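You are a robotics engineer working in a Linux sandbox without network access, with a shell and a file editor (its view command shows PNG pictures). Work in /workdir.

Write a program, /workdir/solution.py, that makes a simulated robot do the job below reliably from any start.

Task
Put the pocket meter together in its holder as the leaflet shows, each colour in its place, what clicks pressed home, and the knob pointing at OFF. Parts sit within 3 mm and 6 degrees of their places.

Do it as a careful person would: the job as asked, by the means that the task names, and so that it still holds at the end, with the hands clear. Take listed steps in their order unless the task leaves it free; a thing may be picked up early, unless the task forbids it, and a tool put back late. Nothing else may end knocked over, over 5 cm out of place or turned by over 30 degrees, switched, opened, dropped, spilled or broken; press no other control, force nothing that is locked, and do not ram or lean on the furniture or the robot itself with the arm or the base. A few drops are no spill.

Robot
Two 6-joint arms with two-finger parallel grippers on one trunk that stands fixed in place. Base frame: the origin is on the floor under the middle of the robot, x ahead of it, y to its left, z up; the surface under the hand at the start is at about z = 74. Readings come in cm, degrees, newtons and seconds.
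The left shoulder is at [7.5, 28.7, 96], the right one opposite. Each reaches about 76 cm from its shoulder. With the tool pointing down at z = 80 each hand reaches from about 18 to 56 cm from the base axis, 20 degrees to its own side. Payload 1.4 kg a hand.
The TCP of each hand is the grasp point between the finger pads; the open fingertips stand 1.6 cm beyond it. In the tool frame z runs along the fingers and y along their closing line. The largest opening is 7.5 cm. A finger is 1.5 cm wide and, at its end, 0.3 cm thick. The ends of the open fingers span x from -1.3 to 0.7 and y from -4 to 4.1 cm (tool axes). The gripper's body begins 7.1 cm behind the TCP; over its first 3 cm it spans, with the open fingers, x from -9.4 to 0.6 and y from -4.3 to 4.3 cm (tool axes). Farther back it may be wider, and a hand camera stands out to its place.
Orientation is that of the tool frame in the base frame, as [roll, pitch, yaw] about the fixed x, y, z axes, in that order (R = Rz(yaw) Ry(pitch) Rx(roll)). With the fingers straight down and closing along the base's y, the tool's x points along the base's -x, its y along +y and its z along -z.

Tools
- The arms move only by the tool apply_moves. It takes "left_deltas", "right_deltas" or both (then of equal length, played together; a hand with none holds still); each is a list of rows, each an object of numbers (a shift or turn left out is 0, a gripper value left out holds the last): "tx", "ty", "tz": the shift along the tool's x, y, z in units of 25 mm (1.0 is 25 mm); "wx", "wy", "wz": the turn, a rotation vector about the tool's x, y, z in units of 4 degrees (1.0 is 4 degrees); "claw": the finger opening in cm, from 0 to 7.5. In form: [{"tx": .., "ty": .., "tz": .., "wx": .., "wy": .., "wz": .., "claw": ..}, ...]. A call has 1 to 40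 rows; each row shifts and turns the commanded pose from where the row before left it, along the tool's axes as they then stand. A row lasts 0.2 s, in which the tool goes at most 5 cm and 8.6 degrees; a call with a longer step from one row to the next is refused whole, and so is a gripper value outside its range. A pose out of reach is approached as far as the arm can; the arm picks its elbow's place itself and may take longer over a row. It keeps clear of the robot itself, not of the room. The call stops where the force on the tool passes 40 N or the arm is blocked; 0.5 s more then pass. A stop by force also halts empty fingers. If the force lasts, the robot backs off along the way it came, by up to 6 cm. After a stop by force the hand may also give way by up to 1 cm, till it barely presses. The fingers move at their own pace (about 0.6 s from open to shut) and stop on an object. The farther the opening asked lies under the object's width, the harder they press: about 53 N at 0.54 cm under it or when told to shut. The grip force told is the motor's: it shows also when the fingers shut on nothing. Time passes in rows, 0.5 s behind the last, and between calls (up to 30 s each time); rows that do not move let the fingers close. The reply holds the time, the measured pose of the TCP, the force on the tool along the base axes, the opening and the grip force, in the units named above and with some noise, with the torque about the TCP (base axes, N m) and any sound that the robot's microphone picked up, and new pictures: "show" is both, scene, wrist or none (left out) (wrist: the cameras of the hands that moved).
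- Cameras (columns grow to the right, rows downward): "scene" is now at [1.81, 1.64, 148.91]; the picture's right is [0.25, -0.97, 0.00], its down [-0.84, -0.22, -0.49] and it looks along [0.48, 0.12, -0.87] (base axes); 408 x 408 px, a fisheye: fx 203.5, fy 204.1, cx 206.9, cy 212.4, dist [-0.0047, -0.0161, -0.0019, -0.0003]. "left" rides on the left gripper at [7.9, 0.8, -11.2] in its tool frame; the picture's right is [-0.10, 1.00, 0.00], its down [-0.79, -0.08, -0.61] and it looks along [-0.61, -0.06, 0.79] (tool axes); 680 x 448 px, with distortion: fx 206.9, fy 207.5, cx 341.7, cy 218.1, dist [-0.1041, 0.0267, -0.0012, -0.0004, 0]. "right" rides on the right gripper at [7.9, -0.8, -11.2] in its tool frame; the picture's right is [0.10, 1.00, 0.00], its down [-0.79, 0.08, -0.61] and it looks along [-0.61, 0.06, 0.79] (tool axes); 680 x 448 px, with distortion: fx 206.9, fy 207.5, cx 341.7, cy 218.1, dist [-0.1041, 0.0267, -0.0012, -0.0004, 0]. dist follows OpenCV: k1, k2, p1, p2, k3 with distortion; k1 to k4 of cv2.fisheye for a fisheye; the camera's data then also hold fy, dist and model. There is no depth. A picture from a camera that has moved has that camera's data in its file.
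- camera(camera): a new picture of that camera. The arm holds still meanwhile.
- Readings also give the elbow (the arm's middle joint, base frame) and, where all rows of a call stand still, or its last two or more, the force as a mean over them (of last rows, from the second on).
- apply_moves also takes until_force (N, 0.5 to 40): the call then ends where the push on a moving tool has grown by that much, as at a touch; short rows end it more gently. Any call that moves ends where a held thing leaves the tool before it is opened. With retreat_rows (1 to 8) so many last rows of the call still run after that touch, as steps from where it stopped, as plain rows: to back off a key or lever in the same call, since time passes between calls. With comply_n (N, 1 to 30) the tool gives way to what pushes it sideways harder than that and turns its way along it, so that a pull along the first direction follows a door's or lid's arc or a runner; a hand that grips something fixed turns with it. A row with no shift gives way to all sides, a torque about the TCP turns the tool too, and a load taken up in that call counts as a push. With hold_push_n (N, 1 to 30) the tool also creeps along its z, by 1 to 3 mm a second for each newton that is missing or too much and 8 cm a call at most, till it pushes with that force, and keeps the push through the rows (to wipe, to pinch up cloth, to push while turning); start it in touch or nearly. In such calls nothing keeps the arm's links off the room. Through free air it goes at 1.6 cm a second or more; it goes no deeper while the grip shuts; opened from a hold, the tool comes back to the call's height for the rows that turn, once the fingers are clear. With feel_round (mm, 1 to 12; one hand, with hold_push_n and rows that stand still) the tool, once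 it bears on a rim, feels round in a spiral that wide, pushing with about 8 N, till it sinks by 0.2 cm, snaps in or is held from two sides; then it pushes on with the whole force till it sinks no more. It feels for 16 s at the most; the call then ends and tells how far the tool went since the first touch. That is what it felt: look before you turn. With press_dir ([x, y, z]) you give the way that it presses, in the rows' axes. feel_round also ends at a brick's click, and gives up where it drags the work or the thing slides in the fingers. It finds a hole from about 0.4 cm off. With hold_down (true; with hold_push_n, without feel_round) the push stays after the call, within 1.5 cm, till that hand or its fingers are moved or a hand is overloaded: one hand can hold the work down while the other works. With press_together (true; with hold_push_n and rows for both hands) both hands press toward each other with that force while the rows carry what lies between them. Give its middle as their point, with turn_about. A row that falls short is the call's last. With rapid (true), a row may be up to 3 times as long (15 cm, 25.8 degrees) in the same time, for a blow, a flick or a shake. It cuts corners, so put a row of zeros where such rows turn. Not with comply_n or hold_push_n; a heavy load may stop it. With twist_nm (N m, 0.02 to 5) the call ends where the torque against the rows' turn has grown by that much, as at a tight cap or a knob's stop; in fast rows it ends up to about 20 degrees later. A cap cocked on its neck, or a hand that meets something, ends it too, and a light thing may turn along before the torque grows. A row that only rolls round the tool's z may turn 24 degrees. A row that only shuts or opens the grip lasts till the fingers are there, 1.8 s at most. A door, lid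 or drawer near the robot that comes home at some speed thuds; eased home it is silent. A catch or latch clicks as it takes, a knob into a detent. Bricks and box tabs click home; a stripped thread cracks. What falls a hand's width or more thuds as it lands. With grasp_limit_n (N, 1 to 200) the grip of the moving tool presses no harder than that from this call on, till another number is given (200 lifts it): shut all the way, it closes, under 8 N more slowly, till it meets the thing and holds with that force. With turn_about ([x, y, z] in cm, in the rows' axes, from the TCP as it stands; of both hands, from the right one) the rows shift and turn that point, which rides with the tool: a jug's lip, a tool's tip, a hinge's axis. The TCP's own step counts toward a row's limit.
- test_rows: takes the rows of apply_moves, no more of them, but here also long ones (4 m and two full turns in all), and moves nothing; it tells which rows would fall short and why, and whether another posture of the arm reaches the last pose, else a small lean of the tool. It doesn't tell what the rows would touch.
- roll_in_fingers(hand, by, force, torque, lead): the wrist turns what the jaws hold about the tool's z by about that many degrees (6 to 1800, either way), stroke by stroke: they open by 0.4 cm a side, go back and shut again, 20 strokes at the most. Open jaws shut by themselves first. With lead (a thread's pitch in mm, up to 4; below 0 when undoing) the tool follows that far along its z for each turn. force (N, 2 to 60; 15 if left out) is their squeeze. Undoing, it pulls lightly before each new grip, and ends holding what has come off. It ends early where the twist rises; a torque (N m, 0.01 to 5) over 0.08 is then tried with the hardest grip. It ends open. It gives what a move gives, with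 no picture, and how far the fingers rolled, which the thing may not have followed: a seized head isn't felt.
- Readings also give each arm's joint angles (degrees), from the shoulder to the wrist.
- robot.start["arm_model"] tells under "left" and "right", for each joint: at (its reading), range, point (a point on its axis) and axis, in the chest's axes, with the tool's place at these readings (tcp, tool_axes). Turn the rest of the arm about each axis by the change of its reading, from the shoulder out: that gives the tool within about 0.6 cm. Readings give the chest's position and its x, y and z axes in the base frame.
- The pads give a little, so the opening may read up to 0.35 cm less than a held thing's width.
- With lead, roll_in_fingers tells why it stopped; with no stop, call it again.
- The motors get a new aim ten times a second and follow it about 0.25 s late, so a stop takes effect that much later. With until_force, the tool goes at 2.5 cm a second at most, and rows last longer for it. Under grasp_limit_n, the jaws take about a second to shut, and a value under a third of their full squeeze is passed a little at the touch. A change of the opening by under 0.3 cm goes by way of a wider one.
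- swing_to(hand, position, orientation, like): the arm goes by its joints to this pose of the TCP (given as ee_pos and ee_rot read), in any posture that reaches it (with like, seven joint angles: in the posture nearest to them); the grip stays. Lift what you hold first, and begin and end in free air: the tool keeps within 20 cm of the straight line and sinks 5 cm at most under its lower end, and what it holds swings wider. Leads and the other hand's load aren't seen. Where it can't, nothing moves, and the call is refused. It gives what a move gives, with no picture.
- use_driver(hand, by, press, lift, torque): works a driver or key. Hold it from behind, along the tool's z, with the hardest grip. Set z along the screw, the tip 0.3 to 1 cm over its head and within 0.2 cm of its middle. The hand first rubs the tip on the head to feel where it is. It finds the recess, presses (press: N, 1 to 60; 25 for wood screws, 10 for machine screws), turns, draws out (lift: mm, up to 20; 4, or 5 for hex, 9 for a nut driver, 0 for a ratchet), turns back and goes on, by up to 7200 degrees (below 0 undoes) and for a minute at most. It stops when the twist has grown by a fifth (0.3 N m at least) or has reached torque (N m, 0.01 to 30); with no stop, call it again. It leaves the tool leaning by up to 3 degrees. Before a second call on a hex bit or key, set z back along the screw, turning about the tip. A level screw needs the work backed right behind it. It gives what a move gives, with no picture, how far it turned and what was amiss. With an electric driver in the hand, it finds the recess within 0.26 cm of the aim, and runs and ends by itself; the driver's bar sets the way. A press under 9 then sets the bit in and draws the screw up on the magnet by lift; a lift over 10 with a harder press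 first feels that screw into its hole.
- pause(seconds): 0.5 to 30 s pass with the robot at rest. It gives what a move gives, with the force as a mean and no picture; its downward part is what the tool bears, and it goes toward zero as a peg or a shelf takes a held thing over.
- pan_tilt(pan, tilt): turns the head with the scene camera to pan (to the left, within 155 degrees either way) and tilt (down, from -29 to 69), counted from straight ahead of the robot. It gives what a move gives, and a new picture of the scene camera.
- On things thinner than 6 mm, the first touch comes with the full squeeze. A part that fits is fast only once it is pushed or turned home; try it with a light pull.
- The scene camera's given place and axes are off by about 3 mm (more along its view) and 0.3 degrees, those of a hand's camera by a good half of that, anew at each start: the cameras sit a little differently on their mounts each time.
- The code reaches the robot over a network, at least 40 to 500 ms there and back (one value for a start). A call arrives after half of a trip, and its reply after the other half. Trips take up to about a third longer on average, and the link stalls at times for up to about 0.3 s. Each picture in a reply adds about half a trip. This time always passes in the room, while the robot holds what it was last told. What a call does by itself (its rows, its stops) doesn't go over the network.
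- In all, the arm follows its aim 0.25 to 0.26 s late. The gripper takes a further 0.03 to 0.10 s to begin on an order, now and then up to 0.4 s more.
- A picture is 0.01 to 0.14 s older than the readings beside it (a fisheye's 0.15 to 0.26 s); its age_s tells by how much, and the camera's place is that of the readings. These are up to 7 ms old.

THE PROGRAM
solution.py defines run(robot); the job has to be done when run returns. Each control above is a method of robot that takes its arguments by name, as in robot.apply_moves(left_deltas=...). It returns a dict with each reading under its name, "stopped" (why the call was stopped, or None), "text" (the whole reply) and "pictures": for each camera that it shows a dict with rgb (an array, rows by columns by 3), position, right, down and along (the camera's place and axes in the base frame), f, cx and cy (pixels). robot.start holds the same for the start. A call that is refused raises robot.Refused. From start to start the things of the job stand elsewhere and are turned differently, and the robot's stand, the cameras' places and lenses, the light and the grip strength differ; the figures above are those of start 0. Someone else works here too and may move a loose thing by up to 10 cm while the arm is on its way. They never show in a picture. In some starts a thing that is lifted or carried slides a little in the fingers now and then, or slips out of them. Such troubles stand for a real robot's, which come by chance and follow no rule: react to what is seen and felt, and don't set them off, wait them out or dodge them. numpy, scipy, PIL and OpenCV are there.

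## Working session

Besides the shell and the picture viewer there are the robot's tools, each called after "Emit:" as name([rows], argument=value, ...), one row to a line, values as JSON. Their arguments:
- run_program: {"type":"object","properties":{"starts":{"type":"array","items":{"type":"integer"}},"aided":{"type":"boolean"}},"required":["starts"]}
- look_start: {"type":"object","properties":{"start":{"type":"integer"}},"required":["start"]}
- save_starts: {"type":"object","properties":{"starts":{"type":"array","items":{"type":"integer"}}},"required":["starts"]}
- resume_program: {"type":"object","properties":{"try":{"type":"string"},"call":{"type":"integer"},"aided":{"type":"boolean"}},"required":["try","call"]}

Start 0 reads:
t: 0.0
left_ee_pos: [25.98, 7.94, 101.48]
left_ee_rot: [-179.2, -0.1, 179.1]
left_contact_force: [-0.5, -1.2, -0.4]
left_wrist_torque: [0.0, 0.02, -0.04]
left_gripper_width: 7.48
left_grip_force: 0.1
left_joint angles: [41.9, 12.6, 0.0, 82.6, 84.3, 89.3, 41.0]
left_elbow: [12.07, 25.06, 121.52]
right_ee_pos: [29.99, -14.75, 96.18]
right_ee_rot: [179.3, 0.0, -179.7]
right_contact_force: [1.6, 0.2, -0.6]
right_wrist_torque: [-0.01, -0.01, 0.0]
right_gripper_width: 7.49
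right_grip_force: 0.0
right_joint angles: [27.9, 10.8, 0.0, 96.9, 72.0, 89.3, 27.6]
right_elbow: [11.97, -26.63, 121.86]
chest position: [0.01, -0.02, 96.0]
chest axes: [[1.0, 0.0, 0.0], [0.0, 1.0, 0.0], [0.0, 0.0, 1.0]]
head pan, tilt: [14.4, 60.4]
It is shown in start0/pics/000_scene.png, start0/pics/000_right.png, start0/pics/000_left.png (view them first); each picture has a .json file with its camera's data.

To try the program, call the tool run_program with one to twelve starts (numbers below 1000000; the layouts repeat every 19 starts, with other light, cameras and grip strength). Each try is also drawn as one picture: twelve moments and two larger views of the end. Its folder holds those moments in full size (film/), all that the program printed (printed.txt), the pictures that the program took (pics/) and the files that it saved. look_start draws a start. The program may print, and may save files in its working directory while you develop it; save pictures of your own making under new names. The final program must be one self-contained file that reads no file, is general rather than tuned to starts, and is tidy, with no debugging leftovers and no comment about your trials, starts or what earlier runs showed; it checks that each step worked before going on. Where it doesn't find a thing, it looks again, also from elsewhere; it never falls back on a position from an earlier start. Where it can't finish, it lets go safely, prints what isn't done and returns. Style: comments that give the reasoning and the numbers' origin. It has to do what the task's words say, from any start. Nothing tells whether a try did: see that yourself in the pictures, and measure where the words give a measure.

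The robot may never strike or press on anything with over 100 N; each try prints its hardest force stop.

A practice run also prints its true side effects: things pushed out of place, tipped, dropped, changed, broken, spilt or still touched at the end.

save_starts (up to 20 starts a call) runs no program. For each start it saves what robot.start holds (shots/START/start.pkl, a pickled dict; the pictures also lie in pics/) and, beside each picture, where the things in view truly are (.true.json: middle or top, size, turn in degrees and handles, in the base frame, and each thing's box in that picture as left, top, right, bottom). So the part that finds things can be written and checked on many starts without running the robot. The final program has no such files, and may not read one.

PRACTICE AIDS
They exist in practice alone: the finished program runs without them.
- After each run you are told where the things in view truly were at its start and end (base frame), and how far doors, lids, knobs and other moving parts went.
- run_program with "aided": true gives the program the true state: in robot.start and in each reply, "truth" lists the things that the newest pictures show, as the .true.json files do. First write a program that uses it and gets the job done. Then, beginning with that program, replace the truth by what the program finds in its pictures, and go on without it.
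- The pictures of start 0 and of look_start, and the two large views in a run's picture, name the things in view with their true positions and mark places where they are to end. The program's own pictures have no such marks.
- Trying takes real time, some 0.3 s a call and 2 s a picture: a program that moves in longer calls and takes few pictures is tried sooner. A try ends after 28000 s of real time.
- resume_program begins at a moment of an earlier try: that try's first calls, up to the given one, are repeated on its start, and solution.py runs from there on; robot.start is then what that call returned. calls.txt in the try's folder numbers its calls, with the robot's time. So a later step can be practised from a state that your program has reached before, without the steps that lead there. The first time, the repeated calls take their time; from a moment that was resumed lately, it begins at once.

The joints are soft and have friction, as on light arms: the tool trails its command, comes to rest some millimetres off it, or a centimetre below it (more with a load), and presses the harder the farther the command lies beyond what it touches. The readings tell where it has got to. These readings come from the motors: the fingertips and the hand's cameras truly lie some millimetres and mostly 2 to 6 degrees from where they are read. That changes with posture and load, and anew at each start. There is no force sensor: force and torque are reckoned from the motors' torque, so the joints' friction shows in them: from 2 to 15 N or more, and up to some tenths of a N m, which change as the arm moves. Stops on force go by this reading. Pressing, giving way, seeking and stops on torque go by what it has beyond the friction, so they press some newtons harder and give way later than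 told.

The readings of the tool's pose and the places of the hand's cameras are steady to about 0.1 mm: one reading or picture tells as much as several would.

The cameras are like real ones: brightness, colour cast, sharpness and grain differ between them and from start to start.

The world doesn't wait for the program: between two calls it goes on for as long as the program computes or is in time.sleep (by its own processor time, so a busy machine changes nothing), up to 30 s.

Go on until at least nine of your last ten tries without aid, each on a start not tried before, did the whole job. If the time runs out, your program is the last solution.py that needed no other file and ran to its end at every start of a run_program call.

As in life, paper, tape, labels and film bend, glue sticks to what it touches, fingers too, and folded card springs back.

```bash
cd /workdir; ls -laR . | head -50; cat start0/pics/*.json; nproc; free -g; python3 -c "import cv2, scipy, numpy, sys; print(cv2.__version__, scipy.__version__, numpy.__version__, sys.version)"
```

```text
.:
total 16
drwxr-xr-x  4 agent agent 4096 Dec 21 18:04 .
drwxr-xr-x 22 root  root  4096 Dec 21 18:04 ..
drwxr-xr-x  2 agent agent 4096 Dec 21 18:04 pics
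drwxr-xr-x  3 agent agent 4096 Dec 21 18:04 start0

./pics:
total 8
drwxr-xr-x 2 agent agent 4096 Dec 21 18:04 .
drwxr-xr-x 4 agent agent 4096 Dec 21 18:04 ..

./start0:
total 12
drwxr-xr-x 3 agent agent 4096 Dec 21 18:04 .
drwxr-xr-x 4 agent agent 4096 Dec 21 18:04 ..
drwxr-xr-x 2 agent agent 4096 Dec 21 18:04 pics

./start0/pics:
total 976
drwxr-xr-x 2 agent agent   4096 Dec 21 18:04 .
drwxr-xr-x 3 agent agent   4096 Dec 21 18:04 ..
-rw-r--r-- 1 agent agent    275 Jan  1  1970 000_left.json
-rw-r--r-- 1 agent agent 349298 Jan  1  1970 000_left.png
-rw-r--r-- 1 agent agent    277 Jan  1  1970 000_right.json
-rw-r--r-- 1 agent agent 406657 Jan  1  1970 000_right.png
-rw-r--r-- 1 agent agent    271 Jan  1  1970 000_scene.json
-rw-r--r-- 1 agent agent 213600 Jan  1  1970 000_scene.png
{"position": [17.97, 9.2, 112.63], "right": [0.1141, 0.9933, -0.015], "down": [0.7861, -0.0811, 0.6127], "along": [0.6074, -0.0817, -0.7901], "f": 206.9, "cx": 341.7, "cy": 218.1, "fy": 207.5, "dist": [-0.1041, 0.0267, -0.0012, -0.0004, 0], "model": "radial", "age_s": 0.039}{"position": [22.19, -15.74, 107.42], "right": [-0.1025, 0.9947, 0.0123], "down": [0.7867, 0.0735, 0.6129], "along": [0.6087, 0.0724, -0.7901], "f": 206.9, "cx": 341.7, "cy": 218.1, "fy": 207.5, "dist": [-0.1041, 0.0267, -0.0012, -0.0004, 0], "model": "radial", "age_s": 0.045}{"position": [1.81, 1.64, 148.91], "right": [0.2484, -0.9687, 0.0], "down": [-0.8425, -0.216, -0.4935], "along": [0.478, 0.1226, -0.8698], "f": 203.5, "cx": 206.9, "cy": 212.4, "fy": 204.1, "dist": [-0.0047, -0.0161, -0.0019, -0.0003], "model": "fisheye", "age_s": 0.204}2
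               total        used        free      shared  buff/cache   available
Mem:               3           0           3           0           0           3
Swap:              0           0           0
4.12.0 1.16.1 2.3.5 3.13.15 (main, Aug  5 2026, 12:25:43) [GCC 15.3.0]
```

View /workdir/start0/pics/000_scene.png

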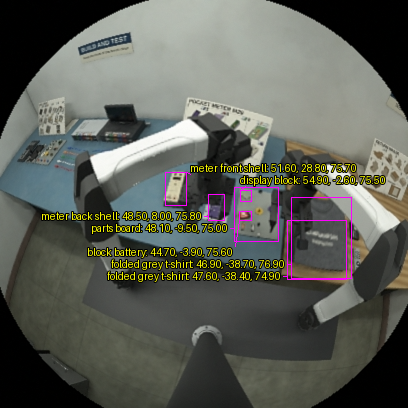

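View /workdir/start0/pics/000_right.png

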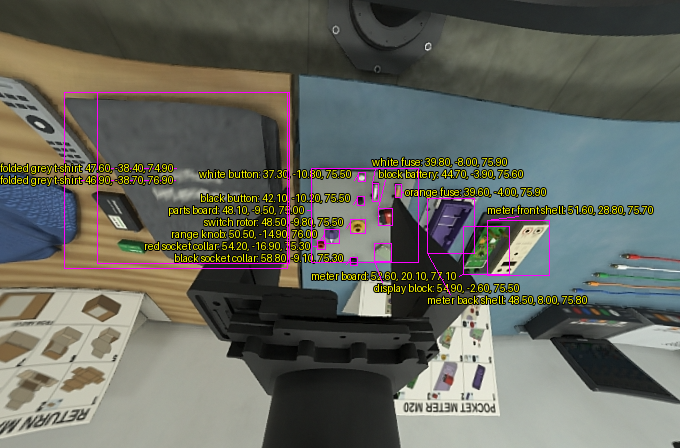

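View /workdir/start0/pics/000_left.png

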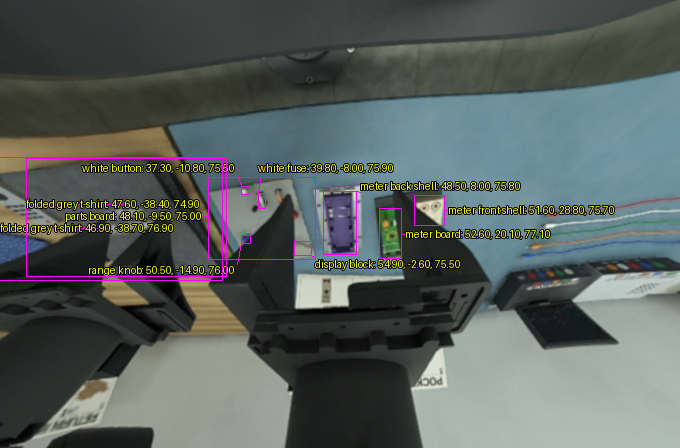

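Emit:
save_starts(starts=[0,1,2,3,4,5,6,7,8,9,10,11,12,13,14,15,16,17,18])

```text
shots/0: start.pkl, pics/000_scene.true.json, pics/000_right.true.json, pics/000_left.true.json
shots/1: start.pkl, pics/000_scene.true.json, pics/000_right.true.json, pics/000_left.true.json
shots/2: start.pkl, pics/000_scene.true.json, pics/000_right.true.json, pics/000_left.true.json
shots/3: start.pkl, pics/000_scene.true.json, pics/000_right.true.json, pics/000_left.true.json
shots/4: start.pkl, pics/000_scene.true.json, pics/000_right.true.json, pics/000_left.true.json
shots/5: start.pkl, pics/000_scene.true.json, pics/000_right.true.json, pics/000_left.true.json
shots/6: start.pkl, pics/000_scene.true.json, pics/000_right.true.json, pics/000_left.true.json
shots/7: start.pkl, pics/000_scene.true.json, pics/000_right.true.json, pics/000_left.true.json
shots/8: start.pkl, pics/000_scene.true.json, pics/000_right.true.json, pics/000_left.true.json
shots/9: start.pkl, pics/000_scene.true.json, pics/000_right.true.json, pics/000_left.true.json
shots/10: start.pkl, pics/000_scene.true.json, pics/000_right.true.json, pics/000_left.true.json
shots/11: start.pkl, pics/000_scene.true.json, pics/000_right.true.json, pics/000_left.true.json
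shots/12: start.pkl, pics/000_scene.true.json, pics/000_right.true.json, pics/000_left.true.json
shots/13: start.pkl, pics/000_scene.true.json, pics/000_right.true.json, pics/000_left.true.json
shots/14: start.pkl, pics/000_scene.true.json, pics/000_right.true.json, pics/000_left.true.json
shots/15: start.pkl, pics/000_scene.true.json, pics/000_right.true.json, pics/000_left.true.json
shots/16: start.pkl, pics/000_scene.true.json, pics/000_right.true.json, pics/000_left.true.json
shots/17: start.pkl, pics/000_scene.true.json, pics/000_right.true.json, pics/000_left.true.json
shots/18: start.pkl, pics/000_scene.true.json, pics/000_right.true.json, pics/000_left.true.json
```

```bash
cd /workdir; ls -la shots/0 shots/0/pics; cat shots/0/pics/000_right.true.json; python3 -c "
import pickle,pprint
d=pickle.load(open('shots/0/start.pkl','rb'))
for k,v in d.items():
    if k=='pictures':
        for c,p in v.items(): print(c,{kk:(vv if kk!='rgb' else vv.shape) for kk,vv in p.items()})
    else: print(k, v)
"
```

```text
shots/0:
total 2292
drwxr-xr-x  3 agent agent    4096 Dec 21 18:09 .
drwxr-xr-x 21 agent agent    4096 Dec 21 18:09 ..
drwxr-xr-x  2 agent agent    4096 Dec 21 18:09 pics
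-rw-r--r--  1 agent agent 2332265 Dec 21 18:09 start.pkl

shots/0/pics:
total 972
drwxr-xr-x 2 agent agent   4096 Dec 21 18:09 .
drwxr-xr-x 3 agent agent   4096 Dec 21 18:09 ..
-rw-r--r-- 1 agent agent    275 Jan  1  1970 000_left.json
-rw-r--r-- 1 agent agent 349393 Jan  1  1970 000_left.png
-rw-r--r-- 1 agent agent   2504 Jan  1  1970 000_left.true.json
-rw-r--r-- 1 agent agent    277 Jan  1  1970 000_right.json
-rw-r--r-- 1 agent agent 395902 Jan  1  1970 000_right.png
-rw-r--r-- 1 agent agent   2676 Jan  1  1970 000_right.true.json
-rw-r--r-- 1 agent agent    271 Jan  1  1970 000_scene.json
-rw-r--r-- 1 agent agent 209682 Jan  1  1970 000_scene.png
-rw-r--r-- 1 agent agent   2419 Jan  1  1970 000_scene.true.json
{"time_s": 0.0, "things": [{"name": "meter board", "centre": [52.6, 20.1, 77.1], "size": [4.9, 15.3, 2.6], "yaw": -84.0, "tilt": 0, "foot_top_z": [75.8, 78.4], "box": [463, 226, 509, 274]}, {"name": "display block", "centre": [54.9, -2.6, 75.5], "size": [4.4, 2.4, 1.4], "yaw": 58.0, "tilt": 0, "foot_top_z": [74.8, 76.2], "box": [374, 243, 391, 261]}, {"name": "switch rotor", "centre": [48.5, -9.8, 75.5], "size": [3.2, 3.0, 1.4], "yaw": -81.0, "tilt": 0, "foot_top_z": [74.8, 76.2], "box": [350, 219, 365, 233]}, {"name": "block battery", "centre": [44.7, -3.9, 75.6], "size": [4.9, 2.6, 1.7], "yaw": -67.0, "tilt": 0, "foot_top_z": [74.8, 76.5], "box": [378, 208, 392, 225]}, {"name": "white fuse", "centre": [39.8, -8.0, 75.9], "size": [0.6, 3.2, 0.6], "yaw": -87.0, "tilt": 0, "foot_top_z": [75.6, 76.2], "box": [372, 183, 378, 201]}, {"name": "orange fuse", "centre": [39.6, -4.0, 75.9], "size": [0.6, 3.2, 0.6], "yaw": -87.0, "tilt": 0, "foot_top_z": [75.6, 76.2], "box": [395, 184, 401, 197]}, {"name": "white button", "centre": [37.3, -10.8, 75.5], "size": [1.1, 1.1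, 1.4], "yaw": -28.0, "tilt": 0, "foot_top_z": [74.8, 76.2], "box": [358, 172, 365, 181]}, {"name": "black button", "centre": [42.1, -10.2, 75.5], "size": [1.1, 1.1, 1.4], "yaw": -180.0, "tilt": 0, "foot_top_z": [74.8, 76.2], "box": [357, 196, 364, 205]}, {"name": "meter front shell", "centre": [51.6, 28.8, 75.7], "size": [6.0, 16.4, 1.8], "yaw": -84.0, "tilt": 0, "foot_top_z": [74.8, 76.6], "box": [487, 220, 549, 275]}, {"name": "range knob", "centre": [50.5, -14.9, 76.0], "size": [2.8, 2.8, 2.2], "yaw": -87.0, "tilt": 0, "foot_top_z": [74.9, 77.1], "box": [324, 229, 339, 243]}, {"name": "black socket collar", "centre": [58.8, -9.1, 75.3], "size": [1.6, 1.5, 1.0], "yaw": 147.0, "tilt": 0, "foot_top_z": [74.8, 75.8], "box": [350, 257, 357, 265]}, {"name": "red socket collar", "centre": [54.2, -16.9, 75.3], "size": [1.6, 1.5, 1.0], "yaw": -162.0, "tilt": 0, "foot_top_z": [74.8, 75.8], "box": [317, 240, 325, 249]}, {"name": "parts board", "centre": [48.1, -9.5, 75.0], "size": [18.4, 23.0, 2.0], "yaw": -87.0, "tilt": 0, "foot_top_z": [74.0, 75.9], "box": [311, 168, 418, 262]}, {"name": "meter back shell", "centre": [48.5, 8.0, 75.8], "size": [6.0, 16.4, 2.6], "yaw": -90.0, "tilt": 0, "foot_top_z": [74.5, 77.1], "box": [427, 198, 474, 253]}, {"name": "folded grey t-shirt", "centre": [46.9, -38.7, 76.9], "size": [28.6, 37.2, 2.0], "yaw": -89.0, "tilt": 0, "foot_top_z": [75.6, 78.1], "box": [64, 92, 287, 268]}, {"name": "folded grey t-shirt", "centre": [47.6, -38.4, 74.9], "size": [28.6, 37.2, 2.0], "yaw": -91.0, "tilt": 0, "foot_top_z": [73.6, 76.2], "box": [97, 92, 289, 263]}]}stopped None
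text t: 0.0
left_ee_pos: [25.98, 7.94, 101.48]
left_ee_rot: [-179.2, -0.1, 179.1]
left_contact_force: [-0.5, -1.2, -0.4]
left_wrist_torque: [0.0, 0.02, -0.04]
left_gripper_width: 7.48
left_grip_force: 0.1
left_joint angles: [41.9, 12.6, 0.0, 82.6, 84.3, 89.3, 41.0]
left_elbow: [12.07, 25.06, 121.52]
right_ee_pos: [29.99, -14.75, 96.18]
right_ee_rot: [179.3, 0.0, -179.7]
right_contact_force: [1.6, 0.2, -0.6]
right_wrist_torque: [-0.01, -0.01, 0.0]
right_gripper_width: 7.49
right_grip_force: 0.0
right_joint angles: [27.9, 10.8, 0.0, 96.9, 72.0, 89.3, 27.6]
right_elbow: [11.97, -26.63, 121.86]
chest position: [0.01, -0.02, 96.0]
chest axes: [[1.0, 0.0, 0.0], [0.0, 1.0, 0.0], [0.0, 0.0, 1.0]]
head pan, tilt: [14.4, 60.4]
t 0.0
left_ee_pos [25.98, 7.94, 101.48]
left_ee_rot [-179.2, -0.1, 179.1]
left_contact_force [-0.5, -1.2, -0.4]
left_wrist_torque [0.0, 0.02, -0.04]
left_gripper_width 7.48
left_grip_force 0.1
left_joint angles [41.9, 12.6, 0.0, 82.6, 84.3, 89.3, 41.0]
left_elbow [12.07, 25.06, 121.52]
right_ee_pos [29.99, -14.75, 96.18]
right_ee_rot [179.3, 0.0, -179.7]
right_contact_force [1.6, 0.2, -0.6]
right_wrist_torque [-0.01, -0.01, 0.0]
right_gripper_width 7.49
right_grip_force 0.0
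right_joint angles [27.9, 10.8, 0.0, 96.9, 72.0, 89.3, 27.6]
right_elbow [11.97, -26.63, 121.86]
chest position [0.01, -0.02, 96.0]
chest axes [[1.0, 0.0, 0.0], [0.0, 1.0, 0.0], [0.0, 0.0, 1.0]]
head pan, tilt [14.4, 60.4]
scene {'position': array([  1.81,   1.64, 148.91]), 'right': array([ 0.2484, -0.9687,  0.    ]), 'down': array([-0.8425, -0.216 , -0.4935]), 'along': array([ 0.478 ,  0.1226, -0.8698]), 'f': 203.5, 'cx': 206.9, 'cy': 212.4, 'fy': 204.1, 'dist': array([-0.0047, -0.0161, -0.0019, -0.0003]), 'model': 'fisheye', 'age_s': 0.204, 'rgb': (408, 408, 3)}
right {'position': array([ 22.19, -15.74, 107.42]), 'right': array([-0.1025,  0.9947,  0.0123]), 'down': array([0.7867, 0.0735, 0.6129]), 'along': array([ 0.6087,  0.0724, -0.7901]), 'f': 206.9, 'cx': 341.7, 'cy': 218.1, 'fy': 207.5, 'dist': array([-0.1041,  0.0267, -0.0012, -0.0004,  0.    ]), 'model': 'radial', 'age_s': 0.045, 'rgb': (448, 680, 3)}
left {'position': array([ 17.97,   9.2 , 112.63]), 'right': array([ 0.1141,  0.9933, -0.015 ]), 'down': array([ 0.7861, -0.0811,  0.6127]), 'along': array([ 0.6074, -0.0817, -0.7901]), 'f': 206.9, 'cx': 341.7, 'cy': 218.1, 'fy': 207.5, 'dist': array([-0.1041,  0.0267, -0.0012, -0.0004,  0.    ]), 'model': 'radial', 'age_s': 0.039, 'rgb': (448, 680, 3)}
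arm_model {'left': {'at': [41.89, 12.63, 0.0, 82.57, 84.29, 89.33, 40.97], 'range': [[-148.0, 173.0], [-88.0, 118.0], [0.0, 0.0], [2.0, 175.0], [-88.0, 88.0], [2.0, 178.0], [-118.0, 118.0]], 'point': [[6.0, 30.0, -4.09], [7.49, 28.66, 0.0], [7.49, 28.66, 0.0], [11.78, 24.81, 25.76], [30.35, 8.16, 29.52], [33.34, 5.48, 22.15], [30.4, 8.06, 18.59]], 'axis': [[0.0, 0.0, -1.0], [0.6677, 0.7444, 0.0], [0.0, 0.0, 0.0], [0.6677, 0.7444, 0.0], [0.6677, 0.7444, 0.0], [0.7444, -0.6677, 0.0088], [0.0012, 0.0146, 0.9999]], 'slides': [False, False, False, False, False, False, False], 'tcp': [25.98, 7.94, 5.49], 'tool_axes': [[-0.9999, 0.016, 0.001], [0.016, 0.9998, -0.0146], [-0.0012, -0.0146, -0.9999]]}, 'right': {'at': [27.94, 10.78, 0.0, 96.93, 71.98, 89.34, 27.61], 'range': [[-148.0, 173.0], [-88.0, 118.0], [0.0, 0.0], [2.0, 175.0], [-88.0, 88.0], [2.0, 178.0], [-118.0, 118.0]], 'point': [[6.0, -30.0, -4.09], [7.77, -29.06, 0.0], [7.77, -29.06, 0.0], [12.13, -26.75, 25.93], [34.36, -14.96, 24.2], [37.89, -13.09, 16.82], [34.39, -14.9, 13.27]], 'axis': [[0.0, 0.0, 1.0], [-0.4685, 0.8835, 0.0], [0.0, 0.0, 0.0], [-0.4685, 0.8835, 0.0], [-0.4685, 0.8835, 0.0], [-0.8835, -0.4685, -0.0054], [-0.0006, 0.0128, -0.9999]], 'slides': [False, False, False, False, False, False, False], 'tcp': [29.99, -14.75, 0.17], 'tool_axes': [[-1.0, -0.0057, 0.0006], [-0.0057, 0.9999, 0.0128], [-0.0006, 0.0128, -0.9999]]}}
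```

```bash
cd /workdir; python3 -c "
from PIL import Image
import numpy as np
W=Image.new('RGB',(408*5,408*4))
for i in range(19):
    W.paste(Image.open(f'shots/{i}/pics/000_scene.png'),((i%5)*408,(i//5)*408))
W.save('/tmp/scenes.png')
"
```

```text
(no output)
```

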